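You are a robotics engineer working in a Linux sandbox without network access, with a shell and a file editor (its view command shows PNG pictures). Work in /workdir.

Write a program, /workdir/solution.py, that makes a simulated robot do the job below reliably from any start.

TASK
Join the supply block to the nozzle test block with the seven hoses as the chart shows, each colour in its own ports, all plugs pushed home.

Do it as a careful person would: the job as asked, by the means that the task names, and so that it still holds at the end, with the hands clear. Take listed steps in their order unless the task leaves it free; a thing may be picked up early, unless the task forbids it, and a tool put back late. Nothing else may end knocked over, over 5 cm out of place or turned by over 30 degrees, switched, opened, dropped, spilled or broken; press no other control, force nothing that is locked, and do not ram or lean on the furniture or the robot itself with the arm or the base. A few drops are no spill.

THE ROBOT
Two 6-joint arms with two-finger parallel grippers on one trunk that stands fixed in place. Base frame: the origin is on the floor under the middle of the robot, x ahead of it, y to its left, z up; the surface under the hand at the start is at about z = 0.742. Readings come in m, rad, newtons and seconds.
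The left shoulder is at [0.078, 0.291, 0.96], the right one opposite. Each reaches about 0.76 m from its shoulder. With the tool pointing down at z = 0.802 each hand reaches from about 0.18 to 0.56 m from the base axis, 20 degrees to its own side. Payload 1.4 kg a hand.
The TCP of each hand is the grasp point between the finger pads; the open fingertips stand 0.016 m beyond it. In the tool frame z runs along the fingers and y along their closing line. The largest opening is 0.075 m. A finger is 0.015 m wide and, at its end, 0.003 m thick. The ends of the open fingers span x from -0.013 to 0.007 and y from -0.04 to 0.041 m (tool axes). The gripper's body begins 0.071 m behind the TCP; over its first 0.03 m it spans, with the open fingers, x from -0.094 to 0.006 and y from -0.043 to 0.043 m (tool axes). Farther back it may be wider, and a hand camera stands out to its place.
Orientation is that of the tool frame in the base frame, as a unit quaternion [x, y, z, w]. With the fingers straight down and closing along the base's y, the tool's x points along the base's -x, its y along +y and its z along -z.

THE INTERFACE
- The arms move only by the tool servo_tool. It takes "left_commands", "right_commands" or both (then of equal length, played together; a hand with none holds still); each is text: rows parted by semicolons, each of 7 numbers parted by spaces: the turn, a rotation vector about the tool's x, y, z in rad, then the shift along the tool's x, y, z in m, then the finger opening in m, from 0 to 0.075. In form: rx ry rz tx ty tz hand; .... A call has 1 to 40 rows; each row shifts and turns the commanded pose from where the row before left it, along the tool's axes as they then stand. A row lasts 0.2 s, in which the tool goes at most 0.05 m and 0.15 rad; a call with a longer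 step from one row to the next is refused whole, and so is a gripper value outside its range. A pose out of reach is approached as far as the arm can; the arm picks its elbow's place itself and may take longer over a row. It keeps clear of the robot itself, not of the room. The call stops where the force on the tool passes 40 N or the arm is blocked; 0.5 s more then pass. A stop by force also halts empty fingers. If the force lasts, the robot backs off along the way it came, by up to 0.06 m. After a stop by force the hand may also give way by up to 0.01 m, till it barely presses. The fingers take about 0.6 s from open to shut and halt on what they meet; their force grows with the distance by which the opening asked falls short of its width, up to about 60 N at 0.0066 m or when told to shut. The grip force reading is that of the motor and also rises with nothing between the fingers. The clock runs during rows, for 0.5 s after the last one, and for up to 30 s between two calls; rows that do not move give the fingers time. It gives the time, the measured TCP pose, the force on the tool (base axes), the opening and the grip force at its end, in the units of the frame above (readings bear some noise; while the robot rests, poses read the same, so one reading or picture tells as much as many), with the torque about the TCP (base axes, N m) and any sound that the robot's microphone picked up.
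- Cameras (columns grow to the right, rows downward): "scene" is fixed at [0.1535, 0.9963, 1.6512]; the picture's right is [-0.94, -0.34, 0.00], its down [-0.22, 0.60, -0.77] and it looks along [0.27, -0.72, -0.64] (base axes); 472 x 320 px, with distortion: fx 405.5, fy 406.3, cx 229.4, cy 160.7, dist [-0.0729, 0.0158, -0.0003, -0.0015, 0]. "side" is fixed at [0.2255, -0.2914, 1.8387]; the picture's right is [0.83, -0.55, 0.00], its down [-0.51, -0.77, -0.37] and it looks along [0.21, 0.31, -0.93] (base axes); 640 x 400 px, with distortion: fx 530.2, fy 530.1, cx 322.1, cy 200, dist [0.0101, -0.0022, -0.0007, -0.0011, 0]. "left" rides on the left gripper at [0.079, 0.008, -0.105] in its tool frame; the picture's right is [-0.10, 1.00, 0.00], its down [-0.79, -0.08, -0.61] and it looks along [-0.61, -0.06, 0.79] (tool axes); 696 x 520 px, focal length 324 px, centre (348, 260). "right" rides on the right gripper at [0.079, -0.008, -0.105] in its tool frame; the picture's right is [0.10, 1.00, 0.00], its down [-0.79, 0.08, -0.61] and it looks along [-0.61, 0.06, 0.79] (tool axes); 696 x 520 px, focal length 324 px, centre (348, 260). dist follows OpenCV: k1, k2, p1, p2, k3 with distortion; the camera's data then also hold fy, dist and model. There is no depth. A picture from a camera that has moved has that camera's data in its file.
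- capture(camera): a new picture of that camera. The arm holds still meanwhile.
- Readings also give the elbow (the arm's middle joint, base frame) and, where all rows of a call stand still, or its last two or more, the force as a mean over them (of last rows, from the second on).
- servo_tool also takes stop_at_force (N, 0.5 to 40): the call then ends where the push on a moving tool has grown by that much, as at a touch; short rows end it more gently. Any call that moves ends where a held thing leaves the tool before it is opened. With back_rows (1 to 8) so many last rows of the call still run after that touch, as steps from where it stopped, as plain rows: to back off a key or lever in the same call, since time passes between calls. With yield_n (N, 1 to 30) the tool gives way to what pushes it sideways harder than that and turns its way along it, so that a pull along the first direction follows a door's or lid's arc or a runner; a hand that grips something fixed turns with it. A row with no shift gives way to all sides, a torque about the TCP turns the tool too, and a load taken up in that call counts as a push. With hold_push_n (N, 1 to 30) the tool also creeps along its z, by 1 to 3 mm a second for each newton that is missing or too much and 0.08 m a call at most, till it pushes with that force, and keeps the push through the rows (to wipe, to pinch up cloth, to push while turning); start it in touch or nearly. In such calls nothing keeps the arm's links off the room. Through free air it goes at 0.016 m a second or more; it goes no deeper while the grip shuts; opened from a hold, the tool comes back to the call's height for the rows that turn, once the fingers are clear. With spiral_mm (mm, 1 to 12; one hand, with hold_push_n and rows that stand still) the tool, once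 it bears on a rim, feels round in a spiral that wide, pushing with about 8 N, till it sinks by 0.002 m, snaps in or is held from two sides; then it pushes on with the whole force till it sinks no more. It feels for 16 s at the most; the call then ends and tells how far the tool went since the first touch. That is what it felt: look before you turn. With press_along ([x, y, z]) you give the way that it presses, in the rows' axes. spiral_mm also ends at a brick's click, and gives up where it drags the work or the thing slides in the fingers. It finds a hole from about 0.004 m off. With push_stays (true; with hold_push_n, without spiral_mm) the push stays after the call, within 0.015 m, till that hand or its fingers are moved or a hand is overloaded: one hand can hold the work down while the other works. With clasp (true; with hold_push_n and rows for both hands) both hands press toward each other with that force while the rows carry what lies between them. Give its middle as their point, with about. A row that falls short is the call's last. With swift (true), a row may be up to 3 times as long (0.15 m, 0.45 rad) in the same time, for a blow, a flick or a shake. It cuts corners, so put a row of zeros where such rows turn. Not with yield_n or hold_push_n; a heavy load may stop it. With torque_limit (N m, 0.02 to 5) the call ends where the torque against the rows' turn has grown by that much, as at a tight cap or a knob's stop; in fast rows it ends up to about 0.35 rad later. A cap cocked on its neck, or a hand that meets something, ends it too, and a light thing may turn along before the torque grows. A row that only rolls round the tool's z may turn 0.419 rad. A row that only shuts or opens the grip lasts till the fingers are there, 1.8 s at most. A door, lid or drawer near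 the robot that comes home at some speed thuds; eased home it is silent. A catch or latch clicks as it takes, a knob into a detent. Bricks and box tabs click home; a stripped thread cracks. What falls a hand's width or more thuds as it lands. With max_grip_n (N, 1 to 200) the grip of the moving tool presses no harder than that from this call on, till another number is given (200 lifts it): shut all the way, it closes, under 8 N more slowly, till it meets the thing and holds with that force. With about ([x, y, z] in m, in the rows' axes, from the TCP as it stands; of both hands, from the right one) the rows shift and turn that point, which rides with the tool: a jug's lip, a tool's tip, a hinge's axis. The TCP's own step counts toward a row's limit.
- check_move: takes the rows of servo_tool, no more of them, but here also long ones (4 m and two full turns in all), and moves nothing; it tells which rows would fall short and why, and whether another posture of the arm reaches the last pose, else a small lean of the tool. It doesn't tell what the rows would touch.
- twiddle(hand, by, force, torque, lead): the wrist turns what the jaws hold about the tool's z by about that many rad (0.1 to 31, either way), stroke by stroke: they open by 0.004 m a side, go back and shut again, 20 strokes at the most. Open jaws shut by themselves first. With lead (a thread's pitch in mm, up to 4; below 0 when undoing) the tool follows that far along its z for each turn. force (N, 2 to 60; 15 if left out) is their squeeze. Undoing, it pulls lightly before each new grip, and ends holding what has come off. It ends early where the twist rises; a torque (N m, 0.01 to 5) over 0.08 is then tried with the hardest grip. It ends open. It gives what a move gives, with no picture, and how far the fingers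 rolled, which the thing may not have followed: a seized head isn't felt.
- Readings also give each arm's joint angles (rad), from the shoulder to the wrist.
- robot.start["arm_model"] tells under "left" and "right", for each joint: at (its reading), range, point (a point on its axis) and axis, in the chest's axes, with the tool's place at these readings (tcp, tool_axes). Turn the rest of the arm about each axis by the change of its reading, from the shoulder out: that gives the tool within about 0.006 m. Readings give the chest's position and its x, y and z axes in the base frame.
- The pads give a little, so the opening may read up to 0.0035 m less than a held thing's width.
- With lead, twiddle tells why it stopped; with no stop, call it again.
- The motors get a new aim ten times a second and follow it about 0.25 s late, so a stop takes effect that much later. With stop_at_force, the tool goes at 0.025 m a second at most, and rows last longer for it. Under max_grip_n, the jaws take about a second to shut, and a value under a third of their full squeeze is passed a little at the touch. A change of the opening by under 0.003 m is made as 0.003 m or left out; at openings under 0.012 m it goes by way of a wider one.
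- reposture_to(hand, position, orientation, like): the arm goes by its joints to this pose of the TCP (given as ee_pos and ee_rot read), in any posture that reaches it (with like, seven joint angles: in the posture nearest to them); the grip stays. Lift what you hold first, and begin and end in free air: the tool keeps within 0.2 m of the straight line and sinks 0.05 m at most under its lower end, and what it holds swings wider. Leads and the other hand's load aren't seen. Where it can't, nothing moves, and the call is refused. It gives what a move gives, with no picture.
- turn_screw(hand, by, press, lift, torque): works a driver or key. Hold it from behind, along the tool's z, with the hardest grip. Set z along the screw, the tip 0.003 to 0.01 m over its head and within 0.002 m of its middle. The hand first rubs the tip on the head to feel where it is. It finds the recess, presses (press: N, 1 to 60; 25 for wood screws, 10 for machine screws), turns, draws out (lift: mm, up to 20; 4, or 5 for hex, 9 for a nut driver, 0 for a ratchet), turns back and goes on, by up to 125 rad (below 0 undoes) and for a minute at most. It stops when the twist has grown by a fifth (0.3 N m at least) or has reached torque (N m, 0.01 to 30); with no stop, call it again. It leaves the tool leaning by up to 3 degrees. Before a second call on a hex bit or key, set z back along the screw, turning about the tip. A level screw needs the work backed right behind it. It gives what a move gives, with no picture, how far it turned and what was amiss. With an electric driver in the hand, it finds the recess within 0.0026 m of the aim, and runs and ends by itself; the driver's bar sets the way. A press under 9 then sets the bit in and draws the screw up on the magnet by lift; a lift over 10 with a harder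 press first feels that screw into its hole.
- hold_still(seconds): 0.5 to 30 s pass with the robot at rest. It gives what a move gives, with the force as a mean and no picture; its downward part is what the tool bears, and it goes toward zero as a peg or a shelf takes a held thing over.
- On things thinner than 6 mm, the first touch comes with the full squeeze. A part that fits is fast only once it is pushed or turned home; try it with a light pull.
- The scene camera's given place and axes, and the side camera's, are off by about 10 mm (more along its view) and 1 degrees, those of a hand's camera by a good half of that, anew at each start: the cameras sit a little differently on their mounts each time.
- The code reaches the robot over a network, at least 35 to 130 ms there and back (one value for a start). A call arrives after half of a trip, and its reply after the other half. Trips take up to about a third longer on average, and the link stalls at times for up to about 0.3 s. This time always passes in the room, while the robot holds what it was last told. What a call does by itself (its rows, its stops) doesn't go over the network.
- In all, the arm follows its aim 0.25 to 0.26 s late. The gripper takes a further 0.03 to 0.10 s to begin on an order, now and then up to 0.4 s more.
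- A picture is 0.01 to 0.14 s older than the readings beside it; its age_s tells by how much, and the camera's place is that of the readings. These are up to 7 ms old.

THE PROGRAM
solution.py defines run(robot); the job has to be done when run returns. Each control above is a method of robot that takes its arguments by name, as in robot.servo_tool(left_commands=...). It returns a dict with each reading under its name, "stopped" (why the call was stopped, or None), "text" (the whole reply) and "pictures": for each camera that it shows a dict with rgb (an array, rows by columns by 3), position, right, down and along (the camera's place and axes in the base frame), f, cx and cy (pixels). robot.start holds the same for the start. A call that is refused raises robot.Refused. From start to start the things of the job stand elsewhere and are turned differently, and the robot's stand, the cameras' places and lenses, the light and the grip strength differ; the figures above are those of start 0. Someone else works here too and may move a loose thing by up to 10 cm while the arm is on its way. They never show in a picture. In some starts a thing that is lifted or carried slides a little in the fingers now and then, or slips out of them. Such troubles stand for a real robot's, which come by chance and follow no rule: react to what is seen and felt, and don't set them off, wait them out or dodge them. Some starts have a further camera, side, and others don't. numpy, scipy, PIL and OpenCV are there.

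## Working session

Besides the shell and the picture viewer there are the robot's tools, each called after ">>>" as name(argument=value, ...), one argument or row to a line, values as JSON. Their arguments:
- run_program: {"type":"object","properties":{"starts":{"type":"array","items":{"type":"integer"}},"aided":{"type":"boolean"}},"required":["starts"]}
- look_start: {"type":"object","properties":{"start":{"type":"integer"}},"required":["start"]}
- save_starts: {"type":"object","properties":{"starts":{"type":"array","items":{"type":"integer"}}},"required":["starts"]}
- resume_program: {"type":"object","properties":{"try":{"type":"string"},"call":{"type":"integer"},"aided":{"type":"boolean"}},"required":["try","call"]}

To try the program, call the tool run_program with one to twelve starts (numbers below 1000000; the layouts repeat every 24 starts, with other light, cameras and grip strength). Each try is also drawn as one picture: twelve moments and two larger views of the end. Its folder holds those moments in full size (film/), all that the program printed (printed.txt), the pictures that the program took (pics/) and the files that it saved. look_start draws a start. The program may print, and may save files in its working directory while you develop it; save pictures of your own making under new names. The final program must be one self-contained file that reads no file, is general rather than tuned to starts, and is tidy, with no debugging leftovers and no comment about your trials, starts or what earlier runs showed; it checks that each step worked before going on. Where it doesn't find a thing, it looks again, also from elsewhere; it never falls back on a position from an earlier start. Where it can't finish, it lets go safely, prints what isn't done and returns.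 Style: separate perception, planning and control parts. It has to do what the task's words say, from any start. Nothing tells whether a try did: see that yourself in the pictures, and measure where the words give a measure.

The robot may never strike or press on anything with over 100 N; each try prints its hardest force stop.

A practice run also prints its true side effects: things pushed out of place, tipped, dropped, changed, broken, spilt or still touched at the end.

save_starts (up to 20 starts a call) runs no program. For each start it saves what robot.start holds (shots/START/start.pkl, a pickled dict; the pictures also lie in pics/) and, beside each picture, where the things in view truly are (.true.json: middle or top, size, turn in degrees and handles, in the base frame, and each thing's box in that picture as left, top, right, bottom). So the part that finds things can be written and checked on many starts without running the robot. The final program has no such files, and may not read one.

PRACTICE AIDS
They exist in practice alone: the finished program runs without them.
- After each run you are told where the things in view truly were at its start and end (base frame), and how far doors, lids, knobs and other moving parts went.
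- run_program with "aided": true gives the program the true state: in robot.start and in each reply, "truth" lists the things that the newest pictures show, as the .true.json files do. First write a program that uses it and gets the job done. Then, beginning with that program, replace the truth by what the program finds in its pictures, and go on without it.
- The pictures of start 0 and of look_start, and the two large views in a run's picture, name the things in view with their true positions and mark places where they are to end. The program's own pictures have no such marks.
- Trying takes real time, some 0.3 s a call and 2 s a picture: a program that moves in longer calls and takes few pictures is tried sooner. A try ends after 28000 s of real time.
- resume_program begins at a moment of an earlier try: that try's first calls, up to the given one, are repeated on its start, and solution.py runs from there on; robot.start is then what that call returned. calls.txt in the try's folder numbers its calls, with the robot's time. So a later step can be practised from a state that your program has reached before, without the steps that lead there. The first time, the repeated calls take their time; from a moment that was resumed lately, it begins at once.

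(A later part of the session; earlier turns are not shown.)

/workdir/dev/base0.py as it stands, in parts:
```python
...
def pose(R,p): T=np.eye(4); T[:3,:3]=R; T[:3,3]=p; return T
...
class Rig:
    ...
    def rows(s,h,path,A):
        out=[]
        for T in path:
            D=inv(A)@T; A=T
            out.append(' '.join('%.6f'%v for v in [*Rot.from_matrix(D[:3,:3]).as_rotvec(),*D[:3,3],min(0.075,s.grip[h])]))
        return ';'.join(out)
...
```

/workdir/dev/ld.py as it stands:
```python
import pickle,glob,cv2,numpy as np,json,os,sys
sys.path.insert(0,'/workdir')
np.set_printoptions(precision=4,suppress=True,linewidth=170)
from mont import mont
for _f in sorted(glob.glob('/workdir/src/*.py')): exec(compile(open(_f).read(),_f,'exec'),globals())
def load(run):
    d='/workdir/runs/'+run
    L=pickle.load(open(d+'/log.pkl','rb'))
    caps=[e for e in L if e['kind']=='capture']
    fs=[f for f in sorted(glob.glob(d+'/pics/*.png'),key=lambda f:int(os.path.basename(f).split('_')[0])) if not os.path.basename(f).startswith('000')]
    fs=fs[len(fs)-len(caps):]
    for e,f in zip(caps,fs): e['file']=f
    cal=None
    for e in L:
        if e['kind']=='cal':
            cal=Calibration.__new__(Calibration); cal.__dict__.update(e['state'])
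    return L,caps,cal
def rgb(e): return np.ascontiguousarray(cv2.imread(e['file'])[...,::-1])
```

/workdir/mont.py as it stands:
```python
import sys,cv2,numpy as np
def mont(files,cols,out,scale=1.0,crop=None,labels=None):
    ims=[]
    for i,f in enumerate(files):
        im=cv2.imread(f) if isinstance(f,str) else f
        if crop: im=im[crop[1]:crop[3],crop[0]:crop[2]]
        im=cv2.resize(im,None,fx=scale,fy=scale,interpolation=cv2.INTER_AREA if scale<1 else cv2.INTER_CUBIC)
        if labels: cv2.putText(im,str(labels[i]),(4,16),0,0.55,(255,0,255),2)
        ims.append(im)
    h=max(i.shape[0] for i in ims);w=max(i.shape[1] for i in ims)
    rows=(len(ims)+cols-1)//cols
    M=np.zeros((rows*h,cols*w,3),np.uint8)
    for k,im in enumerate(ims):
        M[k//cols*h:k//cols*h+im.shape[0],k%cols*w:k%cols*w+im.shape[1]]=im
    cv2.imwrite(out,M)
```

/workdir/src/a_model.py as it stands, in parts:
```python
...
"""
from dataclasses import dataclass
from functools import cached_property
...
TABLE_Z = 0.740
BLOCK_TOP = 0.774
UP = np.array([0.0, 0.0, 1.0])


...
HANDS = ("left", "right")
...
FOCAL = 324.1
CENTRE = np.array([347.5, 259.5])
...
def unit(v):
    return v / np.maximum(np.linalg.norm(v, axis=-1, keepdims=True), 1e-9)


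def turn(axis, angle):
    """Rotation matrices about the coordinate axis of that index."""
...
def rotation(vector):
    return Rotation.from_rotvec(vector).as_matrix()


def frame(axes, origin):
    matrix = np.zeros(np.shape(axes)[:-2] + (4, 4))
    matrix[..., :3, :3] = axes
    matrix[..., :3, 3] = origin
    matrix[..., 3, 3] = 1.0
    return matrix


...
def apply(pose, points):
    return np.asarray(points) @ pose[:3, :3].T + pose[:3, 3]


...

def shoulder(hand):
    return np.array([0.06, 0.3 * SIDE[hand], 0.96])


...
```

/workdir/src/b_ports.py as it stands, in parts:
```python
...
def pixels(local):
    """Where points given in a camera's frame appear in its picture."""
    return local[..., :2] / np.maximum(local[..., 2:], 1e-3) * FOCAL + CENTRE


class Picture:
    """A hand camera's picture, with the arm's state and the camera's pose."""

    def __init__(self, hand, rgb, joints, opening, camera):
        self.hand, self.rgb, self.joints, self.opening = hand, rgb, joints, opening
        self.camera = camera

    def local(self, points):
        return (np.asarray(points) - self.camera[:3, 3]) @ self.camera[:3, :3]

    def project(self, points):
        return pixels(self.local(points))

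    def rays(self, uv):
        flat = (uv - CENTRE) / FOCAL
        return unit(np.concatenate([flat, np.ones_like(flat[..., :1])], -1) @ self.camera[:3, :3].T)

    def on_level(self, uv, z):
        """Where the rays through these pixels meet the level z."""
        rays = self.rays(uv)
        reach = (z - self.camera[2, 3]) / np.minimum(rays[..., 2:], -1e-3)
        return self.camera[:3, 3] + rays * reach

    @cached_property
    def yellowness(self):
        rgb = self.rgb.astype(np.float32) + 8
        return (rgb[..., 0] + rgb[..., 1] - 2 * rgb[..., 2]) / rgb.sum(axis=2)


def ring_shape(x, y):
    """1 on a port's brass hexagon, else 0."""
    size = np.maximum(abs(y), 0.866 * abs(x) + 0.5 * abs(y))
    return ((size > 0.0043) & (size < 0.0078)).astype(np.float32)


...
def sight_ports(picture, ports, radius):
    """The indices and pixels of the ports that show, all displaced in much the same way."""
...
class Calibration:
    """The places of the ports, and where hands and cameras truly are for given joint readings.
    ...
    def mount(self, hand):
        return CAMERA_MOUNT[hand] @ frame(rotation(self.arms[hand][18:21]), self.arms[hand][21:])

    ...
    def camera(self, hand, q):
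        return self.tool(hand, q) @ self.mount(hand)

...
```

View /workdir/v/a.png

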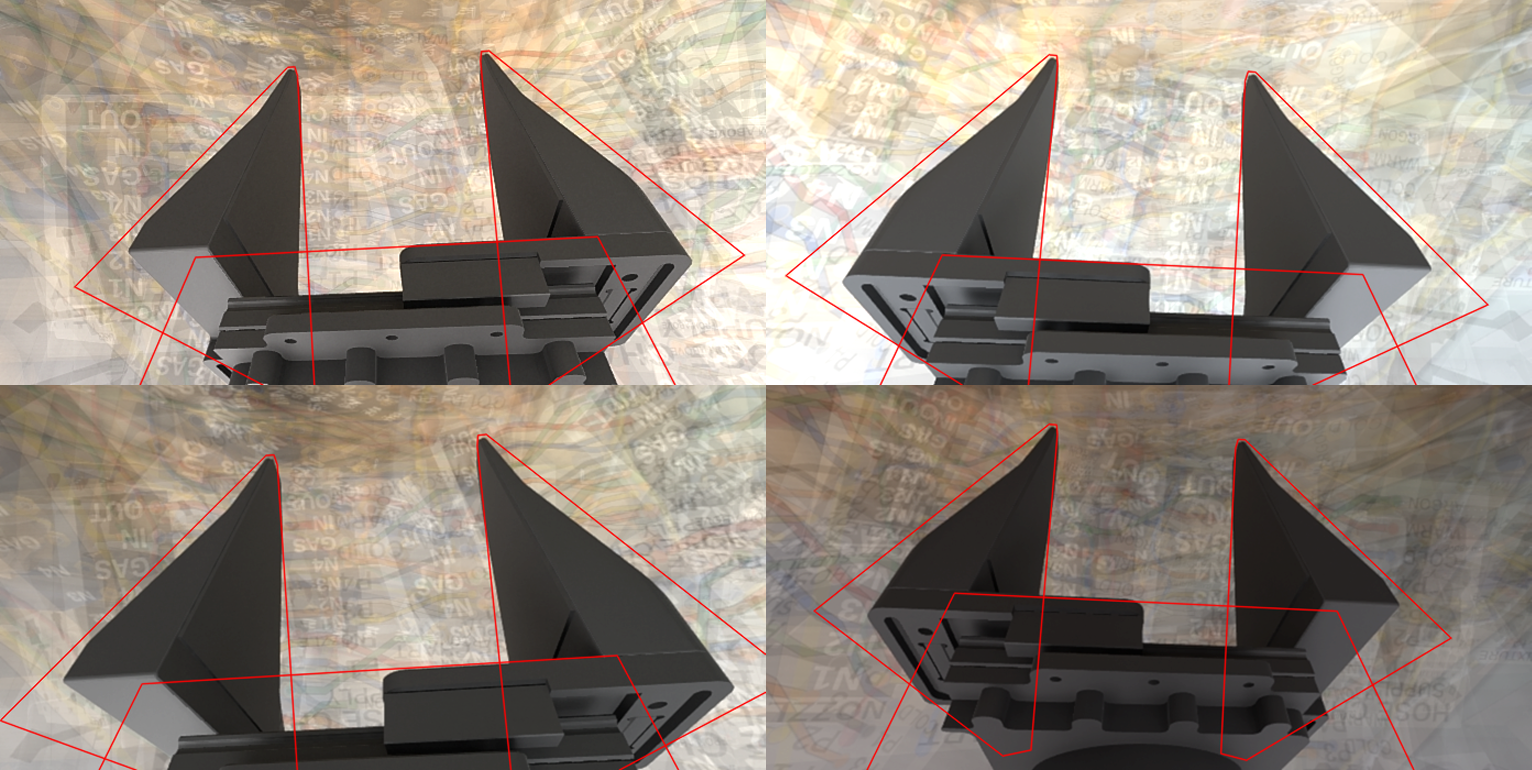

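```bash
cd /workdir; python3 - <<'E'
s=open('src/a_model.py').read()
s=s.replace('''def shoulder(hand):''','''def gripper_solids(opening):
    """The corners of both fingers and of the gripper's body, in the tool frame."""
    finger = np.array([[7.5, 0, 16], [3, 0, 16], [-13, 0, 2], [-90, 0, -66], [7.5, 0, -68],
                       [7.5, 2.6, 16], [3, 2.6, 16], [4, 31, -68], [-90, 10, -68]]) / 1000
    finger[:, 1] += opening / 2
    body = np.array(list(product([-0.094, 0.007], [-0.045, 0.045], [-0.065, -0.11])))
    return [finger, finger * [1, -1, 1], body]


def shoulder(hand):''')
s=s.replace('''UP = np.array([0.0, 0.0, 1.0])
''','''BARREL_RADIUS = 0.007
TIP_REACH = 0.021  # from a plug's middle to the tip of its pin
SEATED_RISE = 0.013  # from a port to the middle of a plug that is home in it
UP = np.array([0.0, 0.0, 1.0])
''')
open('src/a_model.py','w').write(s)
s=open('src/b_ports.py').read()
a=s.index('class Picture'); b=s.index('def ring_shape')
s=s[:a]+'''def sample(image, uv, interpolation=cv2.INTER_LINEAR):
    """The image's values at pixels (..., 2); zero outside it."""
    flat = np.clip(uv.reshape(-1, 2), -9, 9999).astype(np.float32)
    block = np.pad(flat, ((0, 512 - len(flat) % 512), (0, 0))).reshape(-1, 512, 2)
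    values = cv2.remap(image, block, None, interpolation).reshape(-1, *image.shape[2:])
    return values[:len(flat)].reshape(uv.shape[:-1] + image.shape[2:])


# Shares of red, green and blue, and how far they may be off.
PAINTS = {
    "white": ([0.345, 0.337, 0.318], 0.06),
    "black": ([0.338, 0.333, 0.329], 0.07),
    "yellow": ([0.495, 0.410, 0.095], 0.085),
    "orange": ([0.595, 0.300, 0.105], 0.085),
    "red": ([0.680, 0.165, 0.155], 0.12),
    "green": ([0.215, 0.530, 0.255], 0.14),
    "blue": ([0.170, 0.285, 0.545], 0.16),
    "brass": ([0.515, 0.375, 0.110], 0.10),
}


@dataclass
class Picture:
    """A hand camera's picture, with the joint readings and the camera's pose."""

    hand: str
    rgb: np.ndarray
    joints: np.ndarray
    camera: np.ndarray
    grey: np.ndarray  # how the supply block's top looks to this camera
    blinds: list  # convex things that block the view, as corners in the camera's frame
    paints: dict = field(default_factory=dict)

    def local(self, points):
        return (np.asarray(points) - self.camera[:3, 3]) @ self.camera[:3, :3]

    def project(self, points):
        return pixels(self.local(points))

    def rays(self, uv):
        flat = (uv - CENTRE) / FOCAL
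        return unit(np.concatenate([flat, np.ones_like(flat[..., :1])], -1) @ self.camera[:3, :3].T)

    def on_level(self, uv, z):
        """Where the rays through these pixels meet the level z."""
        rays = self.rays(uv)
        reach = (z - self.camera[2, 3]) / np.minimum(rays[..., 2:], -1e-3)
        return self.camera[:3, 3] + rays * reach

    def shows(self, points):
        return sample(self.free, self.project(points)) > 0.5

    @cached_property
    def free(self):
        """1 where no gripper blocks the view."""
        mask = np.ones(self.rgb.shape[:2], np.float32)
        for corners in self.blinds:
            if corners[:, 2].min() > 0.01:
                cv2.fillConvexPoly(mask, cv2.convexHull((8 * pixels(corners)).astype(np.int32)), 0, shift=3)
        return cv2.erode(mask, np.ones((3, 3)))

    @cached_property
    def yellowness(self):
        rgb = self.rgb.astype(np.float32) + 8
        return (rgb[..., 0] + rgb[..., 1] - 2 * rgb[..., 2]) / rgb.sum(axis=2)

    def paint(self, name):
        """How much each pixel looks like that paint, from 0 to 1."""
        if name not in self.paints:
            shade = (cv2.GaussianBlur(self.rgb.astype(np.float32), (0, 0), 0.8) + 1) / np.float32(self.grey)
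            total = shade @ np.ones(3, np.float32)
            shares, slack = PAINTS[name]
            off = (shade / total[..., None] - np.float32(shares))**2 @ np.ones(3, np.float32) / slack**2
            brightness = {"white": (total - 0.9) / 1.8, "black": (2.1 - total) / 0.9}.get(name, 1.0)
            self.paints[name] = (np.exp(-off**2) * np.clip(brightness, 0, 1) * self.free).astype(np.float32)
        return self.paints[name]

    @cached_property
    def edges(self):
        """Edges as the cosine and sine of twice their direction, faint ones almost like strong ones."""
        smooth = cv2.GaussianBlur(np.sqrt(self.rgb / np.float32(self.grey) + 0.03), (0, 0), 0.6)
        dx, dy = (cv2.Scharr(smooth, cv2.CV_32F, *order, scale=1 / 32) for order in ((1, 0), (0, 1)))
        xx, yy, xy = (part @ np.ones(3, np.float32) for part in (dx * dx, dy * dy, dx * dy))
        strongest = cv2.GaussianBlur(cv2.dilate(xx + yy, np.ones((5, 5))), (0, 0), 0.8)
        return np.dstack([yy - xx, -2 * xy]) * (self.free / (strongest + 0.022**2))[..., None]

    @cached_property
    def soft_edges(self):
        return 2 * cv2.GaussianBlur(self.edges, (0, 0), 1.5)


'''+s[b:]
open('src/b_ports.py','w').write(s)
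E
sed -i 's/^from dataclasses import dataclass/from dataclasses import dataclass, field/' src/a_model.py
cat > src/c_plugs.py <<'E'
# ======================================================================================
# Perception: plugs
# ======================================================================================

@dataclass
class Plug:
    """A plug's middle, the direction of its pin, and how well it matched the pictures."""

    centre: np.ndarray
    axis: np.ndarray
    score: float = 0.0

    @property
    def tip(self):
        return self.centre + TIP_REACH * self.axis

    def moved(self, pose):
        return Plug(apply(pose, self.centre), pose[:3, :3] @ self.axis, self.score)


@dataclass
class Belief:
    """Where a plug is expected, with the spreads of its middle and its axis along given axes."""

    plug: Plug
    centre_spread: object
    axis_spread: object
    axes: np.ndarray = field(default_factory=lambda: np.eye(3))

    def doubt(self, centres, axes):
        off = np.hstack([(centres - self.plug.centre) @ self.axes / self.centre_spread,
                         (axes - self.plug.axis) @ self.axes / self.axis_spread])
        return 0.03 * (np.sqrt(1 + 0.5 * off**2) - 1).sum(axis=1)


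def plug_outline():
    """Points on a plug's outline, their tangents and their weights.

    The coordinates run along the plug, across it in the picture, and across it in depth.
    """
    marks = []
    for side in (-1, 1):
        marks += [(along, 7 * side, 0, 1, 0, 0, 1.0) for along in np.linspace(-9, 9, 7)]
        marks += [(along, 2.25 * side, 0, 1, 0, 0, 0.8) for along in (13.5, 15.5, 17.5)]
        marks += [(-along, (5.7 - 0.1 * along) * side, 0, 1, 0.1 * side, 0, 0.8) for along in (14, 16.5, 19)]
        for end, across in product((-1, 1), (3.6, 4.9, 5.9)):
            depth = np.sqrt(49 - across**2)
            marks.append((11 * end, across * side, depth * end, 0, depth * end, -across * side, 1.0))
    marks = np.array(marks + [(21, 0, 0, 0, 1, 0, 1.0)])
    return marks[:, :3] / 1000, unit(marks[:, 3:6]) / 1000, marks[:, 6] / marks[:, 6].sum()


OUTLINE, OUTLINE_TANGENTS, OUTLINE_WEIGHTS = plug_outline()
ON_BARREL = np.array(list(product((-7, -2.5, 2.5, 7.5), (-4.6, 0, 4.6), [0]))) / 1000
BY_BARREL = np.array(list(product((-7, 0, 7, 17), (-10, 10), [0]))) / 1000
ON_FERRULE = np.array(list(product((-15.5, -18), (-2.2, 2.2), [0]))) / 1000


def plug_match(picture, colour, centres, axes, sharp):
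    """How well plugs at these places match the picture: by outline, paint and brass ferrule."""
    centres, axes = picture.local(centres), axes @ picture.camera[:3, :3]
    across = unit(np.cross(axes, centres))
    deep = np.cross(across, axes)
    deep *= -np.sign((deep * centres).sum(axis=1) * (axes * centres).sum(axis=1))[:, None]
    basis = np.stack([axes, across, deep], axis=1)

    def seen(points):
        return pixels(centres[:, None] + points @ basis)

    uv = seen(OUTLINE)
    du, dv = np.moveaxis(seen(OUTLINE + OUTLINE_TANGENTS) - uv, -1, 0)
    edge = sample(picture.edges, uv, cv2.INTER_CUBIC) if sharp else sample(picture.soft_edges, uv)
    along = (edge[..., 0] * (du**2 - dv**2) + edge[..., 1] * 2 * du * dv) / (du**2 + dv**2 + 1e-9)
    paint = picture.paint(colour)
    return (0.6 * along @ OUTLINE_WEIGHTS + 0.28 * sample(paint, seen(ON_BARREL)).mean(axis=1)
            - 0.12 * sample(paint, seen(BY_BARREL)).mean(axis=1)
            + 0.12 * sample(picture.paint("brass"), seen(ON_FERRULE)).mean(axis=1))


def square_to(axis):
    """Two unit vectors square to the axis and to each other."""
    first = unit(np.cross(axis, np.eye(3)[np.argmin(abs(axis))]))
    return np.array([first, np.cross(axis, first)])


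def fit_plug(pictures, colour, guess, belief, discord=0.002):
    """Refines a guess in one or two pictures; their lines of sight may pass that far apart."""
    rays = [unit(guess.centre - picture.camera[:3, 3]) for picture in pictures]
    apart = unit(np.cross(rays[0], rays[-1]))
    moves = np.vstack([0.0015 * square_to(rays[0]), 0.004 * rays[0]])
    leans = 0.12 * square_to(guess.axis)

    def rate(steps, sharp):
        centres, axes = guess.centre + steps[:, :3] @ moves, unit(guess.axis + steps[:, 3:5] @ leans)
        matches = [plug_match(picture, colour, centres + k * discord * steps[:, 5:] * apart, axes, sharp)
                   for k, picture in enumerate(pictures)]
        return centres, axes, np.mean(matches, axis=0) - belief.doubt(centres, axes) - 0.005 * steps[:, 5]**2

    random = np.random.default_rng(0)
    mean, scatter = np.zeros(6), np.eye(6)
    for step in range(22):
        trials = random.standard_normal((160, 6)) @ np.linalg.cholesky(scatter).T
        best = trials[np.argsort(-rate(mean + trials, step > 4)[2])[:20]]
        mean, scatter = mean + best.mean(axis=0), 0.35 * scatter + 0.65 * best.T @ best / len(best)
    return Plug(*(part[0] for part in rate(mean[None], True)))


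def search_plugs(picture, colour, centres, axes, belief, count=5):
    """The best plugs in one picture near these middles and directions, the best first."""
    centres = centres[sample(picture.paint(colour), picture.project(centres)) > 0.1]
    centres, axes = np.repeat(centres, len(axes), axis=0), np.tile(axes, (len(centres), 1))
    promise = sum(weight * sample(picture.paint(paint), picture.project(centres + along * axes))
                  for paint, along, weight in ((colour, 0.007, 1), (colour, -0.006, 1), ("brass", -0.017, 2)))
    kept = np.argsort(-promise)[:6000]
    centres, axes = centres[kept], axes[kept]
    scores = plug_match(picture, colour, centres, axes, False) - belief.doubt(centres, axes)
    tips = unit(picture.local(centres + TIP_REACH * axes))
    plugs = []
    while len(plugs) < count and scores.max(initial=0) > 0.15:
        best = scores.argmax()
        plugs.append(fit_plug([picture], colour, Plug(centres[best], axes[best]), belief))
        distance = np.linalg.norm(picture.local(centres[best]))
        scores[np.linalg.norm(tips - tips[best], axis=1) * distance < 0.012] = 0
    distinct = []
    for plug in sorted(plugs, key=lambda plug: -plug.score):
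        if all(np.linalg.norm(plug.centre - other.centre) > 0.012 for other in distinct):
            distinct.append(plug)
    return distinct


def lying_plugs(picture, colour, level):
    """The plugs of that colour that lie on about that level."""
    x, y = np.mgrid[0.1:0.8:0.002, -0.45:0.45:0.002].reshape(2, -1)
    centres = np.column_stack([x, y, np.full_like(x, level + BARREL_RADIUS)])
    belief = Belief(Plug(centres[0], np.zeros(3)), [np.inf, np.inf, 0.003], [np.inf, np.inf, 0.06])
    return search_plugs(picture, colour, centres, turn(2, np.arange(24) * np.pi / 12)[:, :, 0], belief)


def plugs_near(picture, colour, belief):
    """The plugs of that colour that one picture shows about where one is expected."""
    sight = belief.plug.centre - picture.camera[:3, 3]
    reach, lean = 2.5 * np.max(belief.centre_spread), 2.0 * np.max(belief.axis_spread)

    def disc(radius, step):
        grid = np.mgrid[-60:61, -60:61].reshape(2, -1).T * step
        return grid[np.linalg.norm(grid, axis=1) <= radius]

    rays = sight + disc(reach, np.clip(reach / 12, 0.001, 0.0025)) @ square_to(unit(sight))
    scales = [scale for scale in 1.12**np.arange(-4, 5) if abs(scale - 1) * np.linalg.norm(sight) <= reach]
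    centres = picture.camera[:3, 3] + np.vstack([scale * rays for scale in scales])
    axes = rotation(disc(lean, max(0.15, lean / 4.2)) @ square_to(belief.plug.axis)) @ belief.plug.axis
    return search_plugs(picture, colour, centres, axes, belief, count=4)


E
cat > dev/p1.py <<'E'
from ld import *
import time
C=pickle.load(open('cal025.pkl','rb'))
def grey_of(ps,cal):
    g=[]
    for p in ps:
        i,uv=sight_ports(p,cal.ports,8)
        pts=[(uv[k]+uv[k+1])/2 for k in range(len(i)-1) if i[k]+1==i[k+1] and i[k+1]<7]
        if pts: g.append(np.median([p.rgb[int(v),int(u)] for u,v in pts],0))
    return np.median(g,0)
ims=[]
for s in map(int,sys.argv[1:]):
    L,caps,_=load('025_start%d'%s)
    cal=Calibration.__new__(Calibration); cal.__dict__.update(C[s])
    for h in HANDS:
        es=[e for e in caps if e['hand']==h]
        ps=[Picture(h,rgb(e),e['q'],cal.camera(h,e['q']),None,[apply(np.linalg.inv(cal.mount(h)),x) for x in gripper_solids(.075)]) for e in es]
        G=grey_of(ps[:5],cal)
        for e,p in list(zip(es,ps))[-3:-1]:
            p.grey=G
            for c in (['white','yellow','orange','black'] if h=='left' else ['blue','red','green']):
                t0=time.time(); r=lying_plugs(p,c,TABLE_Z); tr=[np.array(t['centre']) for t in e['r']['truth'] if t['name']==c+' hose plug']
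                o=''
                for x in r[:4]:
                    d=min([x.centre-t for t in tr],key=np.linalg.norm) if tr else x.centre
                    o+=' %.2f%s'%(x.score,(d*1000).round().astype(int) if np.linalg.norm(d)<.03 else '-')
                    if x.score>.42: ims.append(crop(p,x,'%s %.2f'%(c[:3],x.score)))
                print(s,c,'%.1fs'%(time.time()-t0),o)
mont(ims,10,'/workdir/v/a.png')
E
cat >> dev/ld.py <<'E'
def crop(p,x,label='',size=150,span=.032):
    c=p.local(x.centre); a=x.axis@p.camera[:3,:3]; n=unit(np.cross(a,c)); w=np.cross(n,a); w*=-np.sign((w@c)*(a@c))
    uv=pixels(c+OUTLINE@np.array([a,n,w])); m=pixels(c); r=span*FOCAL/c[2]; k=size/(2*r)
    M=np.array([[k,0,size/2-k*m[0]],[0,k,size/2-k*m[1]]])
    im=cv2.warpAffine(np.ascontiguousarray(p.rgb[...,::-1]),M,(size,size),flags=cv2.INTER_CUBIC)
    for u in (uv-m)*k+size/2: cv2.circle(im,tuple((u*8).astype(int).tolist()),5,(255,0,255),-1,cv2.LINE_AA,3)
    cv2.putText(im,label,(2,12),0,.42,(0,255,255),1); return im
E
cd dev; export OMP_NUM_THREADS=1; python3 p1.py 24 25 30
```

```text
24 white 0.6s  0.65[-2  5  0] 0.44-
24 yellow 0.3s  0.73[-2  6 -3] 0.56[-3  7  0]
24 orange 0.2s  0.72[-1  5 -2] 0.45-
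24 black 0.3s  0.70[-2  5  0] 0.59[ 2  7 -1] 0.37-
24 white 0.4s  0.71[-2  5  2] 0.67[-2  5  1] 0.38-
24 yellow 0.2s  0.62[-2  5  0] 0.60[-1  5  1]
24 orange 0.2s  0.68[-1  6  0] 0.63[-1  4 -1]
24 black 0.2s  0.68[-2  4 -1] 0.65[-1  5 -1] 0.38-
24 blue 0.2s  0.65[ 2  3 -1] 0.45-
24 red 0.2s  0.60- 0.51-
24 green 0.2s  0.70- 0.55-
24 blue 0.2s  0.74[0 2 1] 0.67[ 1  6 -1] 0.35[-29   7   0]
24 red 0.2s  0.62- 0.44-
24 green 0.2s  0.71- 0.63-
25 white 0.3s  0.70[-1 -2 -1] 0.44[ 7 -2  0] 0.39-
25 yellow 0.2s  0.71[ 0 -2 -2] 0.52[-2 -2  0]
25 orange 0.2s  0.74[-1 -1 -1] 0.42[-3 -2  1]
25 black 0.2s  0.64[ 0 -3 -3] 0.40- 0.36-
25 white 0.3s  0.68[-1 -3  1] 0.48-
25 yellow 0.2s  0.72[-1 -2 -1] 0.39[20  3 -1]
25 orange 0.2s  0.61[-2 -1  1] 0.54[ 1 -4 -3] 0.37[-28  -3   0]
25 black 0.2s  0.68[-2 -1  2] 0.64[-1 -4  1] 0.34[-28  -9   0]
25 blue 0.2s  0.65[-1 -4 -1] 0.45-
25 red 0.2s  0.69- 0.43- 0.29-
25 green 0.2s  0.72- 0.54-
25 blue 0.3s  0.71[-2 -5  1] 0.68[ 0 -5 -1]
25 red 0.3s  0.57- 0.57-
25 green 0.3s  0.68- 0.65-
30 white 0.3s  0.51[-1  3 -1] 0.41- 0.40[-11   3   0]
30 yellow 0.2s  0.75[-3  1 -3] 0.45[-18  -1  -1]
30 orange 0.2s  0.72[-3  2 -1] 0.49[-3  3 -1]
30 black 0.2s  0.72[-3  1 -1] 0.56[-1  2 -2] 0.39- 0.32-
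30 white 0.3s  0.70[-5  2  2] 0.68[-4  2  0] 0.46- 0.39-
30 yellow 0.2s  0.64[-5  1 -2] 0.36[17  5  0]
30 orange 0.2s  0.70[-4  2 -1] 0.59[-3  2 -1] 0.37-
30 black 0.2s  0.71[-4  2 -1] 0.67[-4  1 -1]
30 blue 0.3s  0.66[-3  0 -2] 0.45- 0.40-
30 red 0.2s  0.68-
30 green 0.2s  0.73- 0.33-
30 blue 0.2s  0.73[-4 -1  1] 0.69[-3  1 -1]
30 red 0.2s  0.65- 0.59- 0.33-
30 green 0.2s  0.69- 0.46- 0.31-
```

View /workdir/v/a.png

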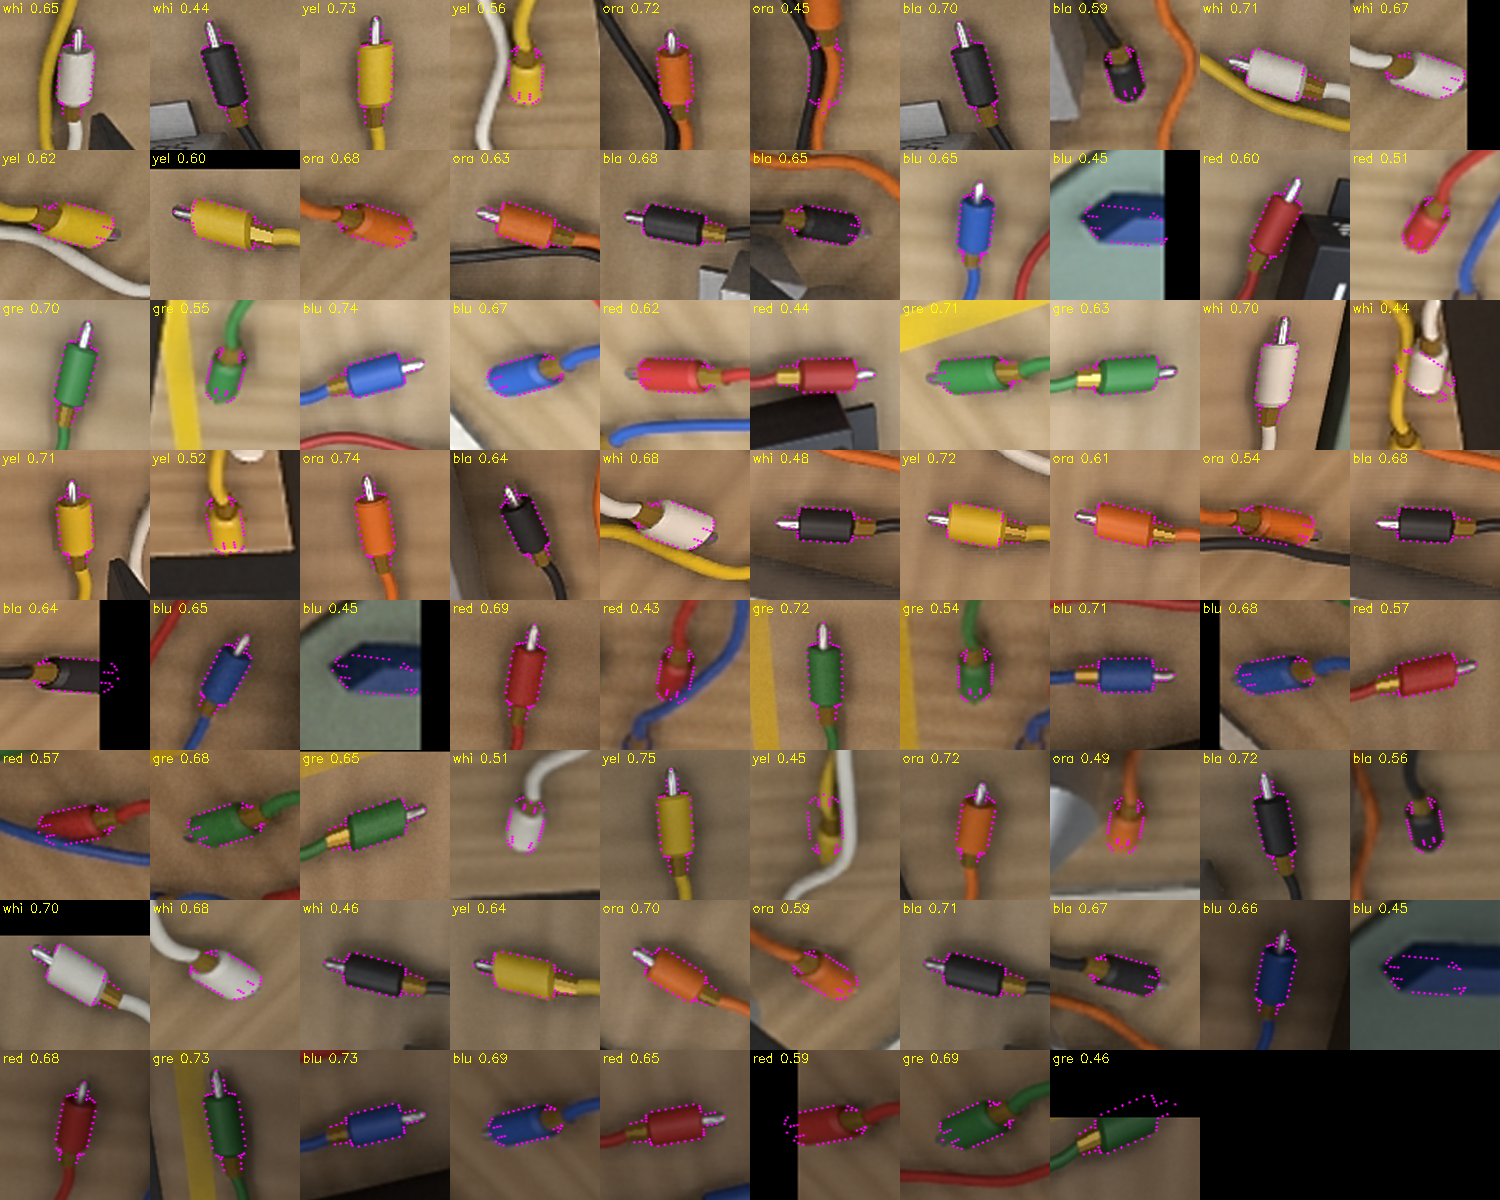

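```bash
cd /workdir; cat > dev/o1.py <<'E'
from ld import *
C=pickle.load(open('cal025.pkl','rb'))
ims=[]
for s,ks in ((24,[0,10,11,23]),(28,[11,7])):
    L,caps,_=load('025_start%d'%s)
    cal=Calibration.__new__(Calibration); cal.__dict__.update(C[s])
    B=frame(turn(2,cal.rows[:,2].mean()),[*cal.rows[:,:2].mean(0),0])
    boxes=[([-.13,.042,.74],[.13,.126,.774]),([-.13,-.126,.74],[.13,-.042,.774]),([.135,.064,.74],[.175,.104,.84]),([.135,-.104,.74],[.175,-.064,.84]),([.30,-.16,.74],[.36,.16,.96]),([-.15,.06,.74],[-.13,.108,.744])]
    for k in ks:
        e=caps[min(k,len(caps)-1)];h=e['hand'];p=Picture(h,rgb(e),e['q'],cal.camera(h,e['q']),None,[]); im=cv2.imread(e['file'])
        for lo,hi in boxes:
            P=np.array(list(product(*zip(lo,hi))))
            for a,b in combinations(P,2):
                if (a!=b).sum()==1:
                    X=apply(B,np.linspace(a,b,10)); X=X[p.local(X)[:,2]>.03]
                    cv2.polylines(im,[(p.project(X)*8).astype(np.int32)],False,(255,0,255),1,cv2.LINE_AA,3)
        ims.append(im)
mont(ims,2,'/workdir/v/a.png',.95)
E
cd dev; python3 o1.py
```

```text
(no output)
```

View /workdir/v/a.png

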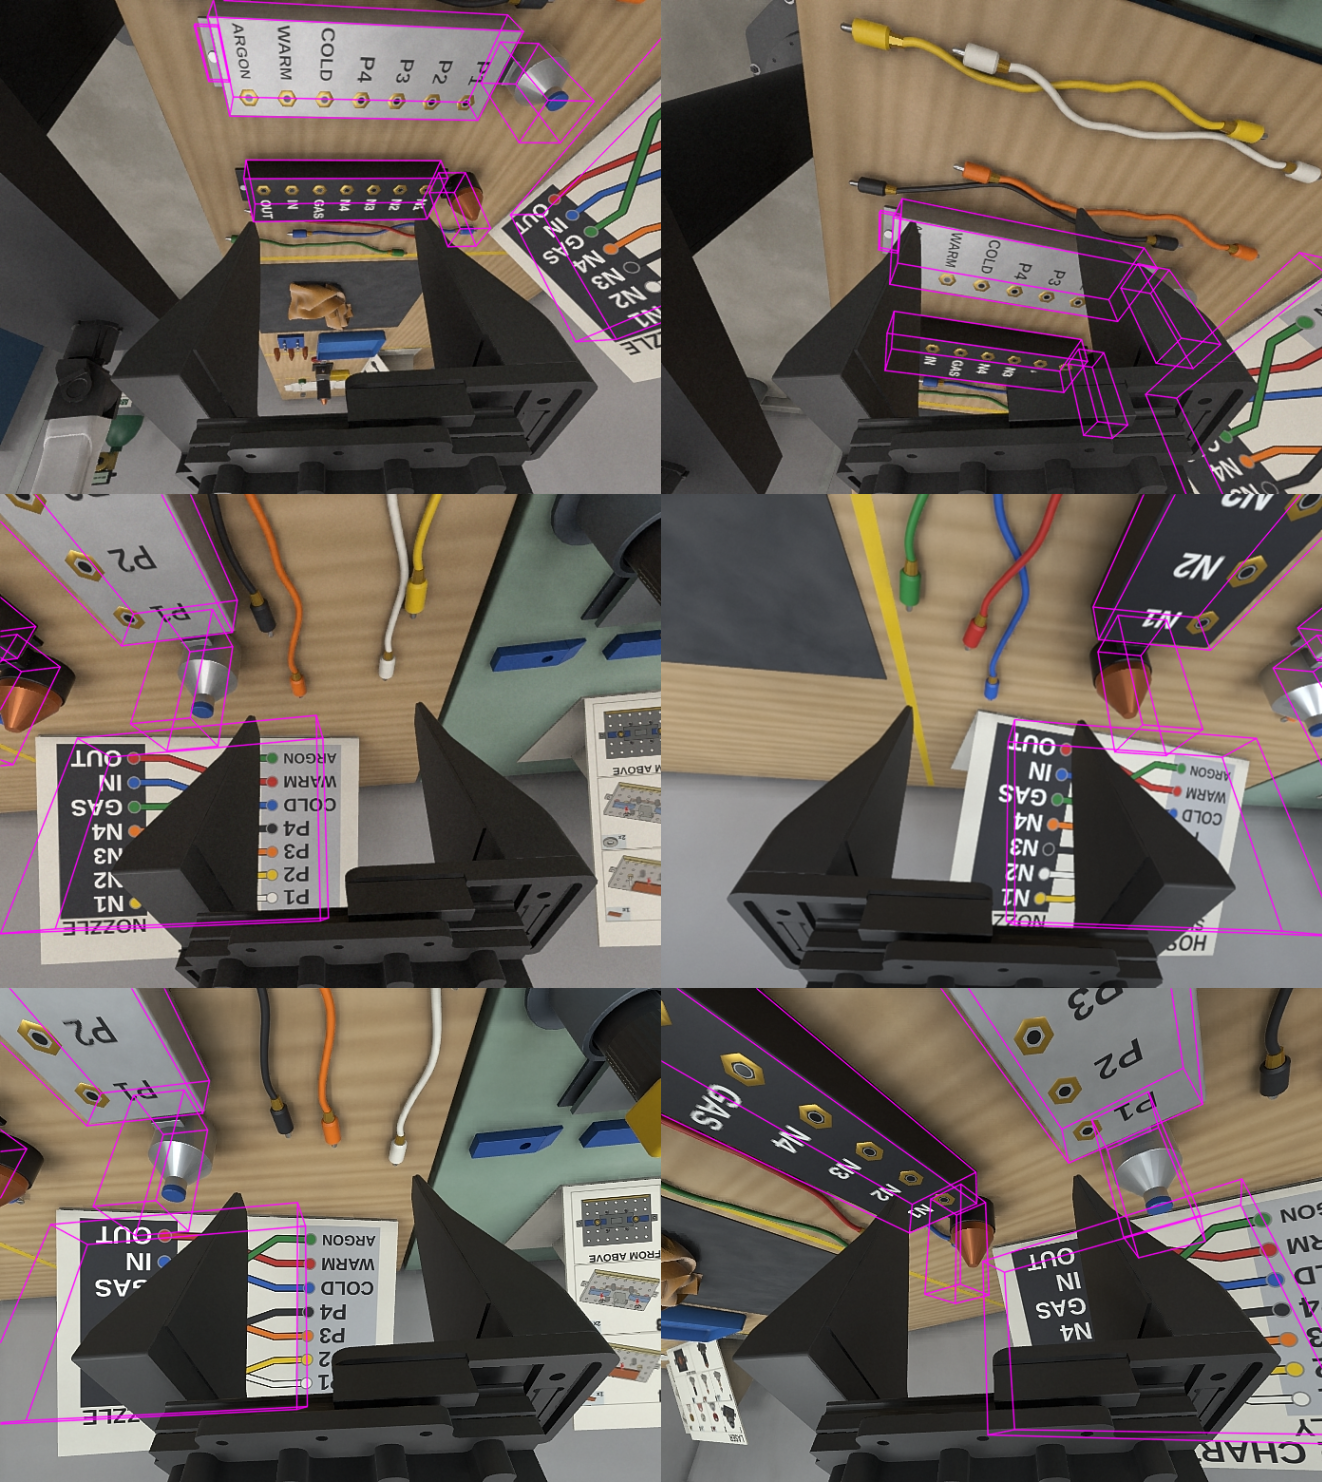

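```bash
cd /workdir; cat > dev/o2.py <<'E'
from ld import *
C=pickle.load(open('cal025.pkl','rb'))
ims=[]
for s,cam in ((24,'scene'),(24,'side'),(26,'scene'),(26,'side'),(28,'scene'),(35,'scene')):
    cal=Calibration.__new__(Calibration); cal.__dict__.update(C[s])
    B=frame(turn(2,cal.rows[:,2].mean()),[*cal.rows[:,:2].mean(0),0])
    f='/workdir/runs/025_start%d/pics/000_%s'%(s,cam)
    if not os.path.exists(f+'.png'): continue
    j=json.load(open(f+'.json')); im=cv2.imread(f+'.png'); k=760/im.shape[1]; im=cv2.resize(im,None,fx=k,fy=k,interpolation=cv2.INTER_CUBIC)
    R=np.array([j['right'],j['down'],j['along']]);K=np.array([[j['f'],0,j['cx']],[0,j['fy'],j['cy']],[0,0,1]])
    boxes=[([-.13,.042,.74],[.13,.126,.774]),([.15,.056,.74],[.206,.112,.815]),([.15,-.112,.74],[.206,-.056,.815]),([.33,-.2,.74],[.45,.2,1.04]),([.10,.33,.74],[.17,.40,.95])]
    for lo,hi in boxes:
        P=np.array(list(product(*zip(lo,hi))))
        for a,b in combinations(P,2):
            if (a!=b).sum()==1:
                X=(apply(B,np.linspace(a,b,4))-j['position'])@R.T
                uv=cv2.projectPoints(X,np.zeros(3),np.zeros(3),K,np.array(j['dist']))[0][:,0]*k
                cv2.polylines(im,[(uv*8).astype(np.int32)],False,(255,0,255),1,cv2.LINE_AA,3)
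    ims.append(im)
mont(ims,2,'/workdir/v/a.png')
for s in C: print(s,C[s]['rows'].mean(0))
E
cd dev; python3 o2.py
```

```text
24 [ 0.4594 -0.0003  0.0058]
25 [ 0.4589 -0.0084 -0.0033]
26 [ 0.3609 -0.1554 -0.001 ]
27 [ 0.4639 -0.0112 -0.0073]
28 [ 0.453  -0.0021  0.0024]
29 [ 0.4581 -0.0551  0.0013]
30 [0.4068 0.0458 0.0028]
32 [ 0.452   0.0406 -0.0072]
33 [ 0.4524 -0.0549 -0.0035]
34 [ 0.4083 -0.0088 -0.0049]
35 [ 0.3439  0.0417 -0.0077]
```

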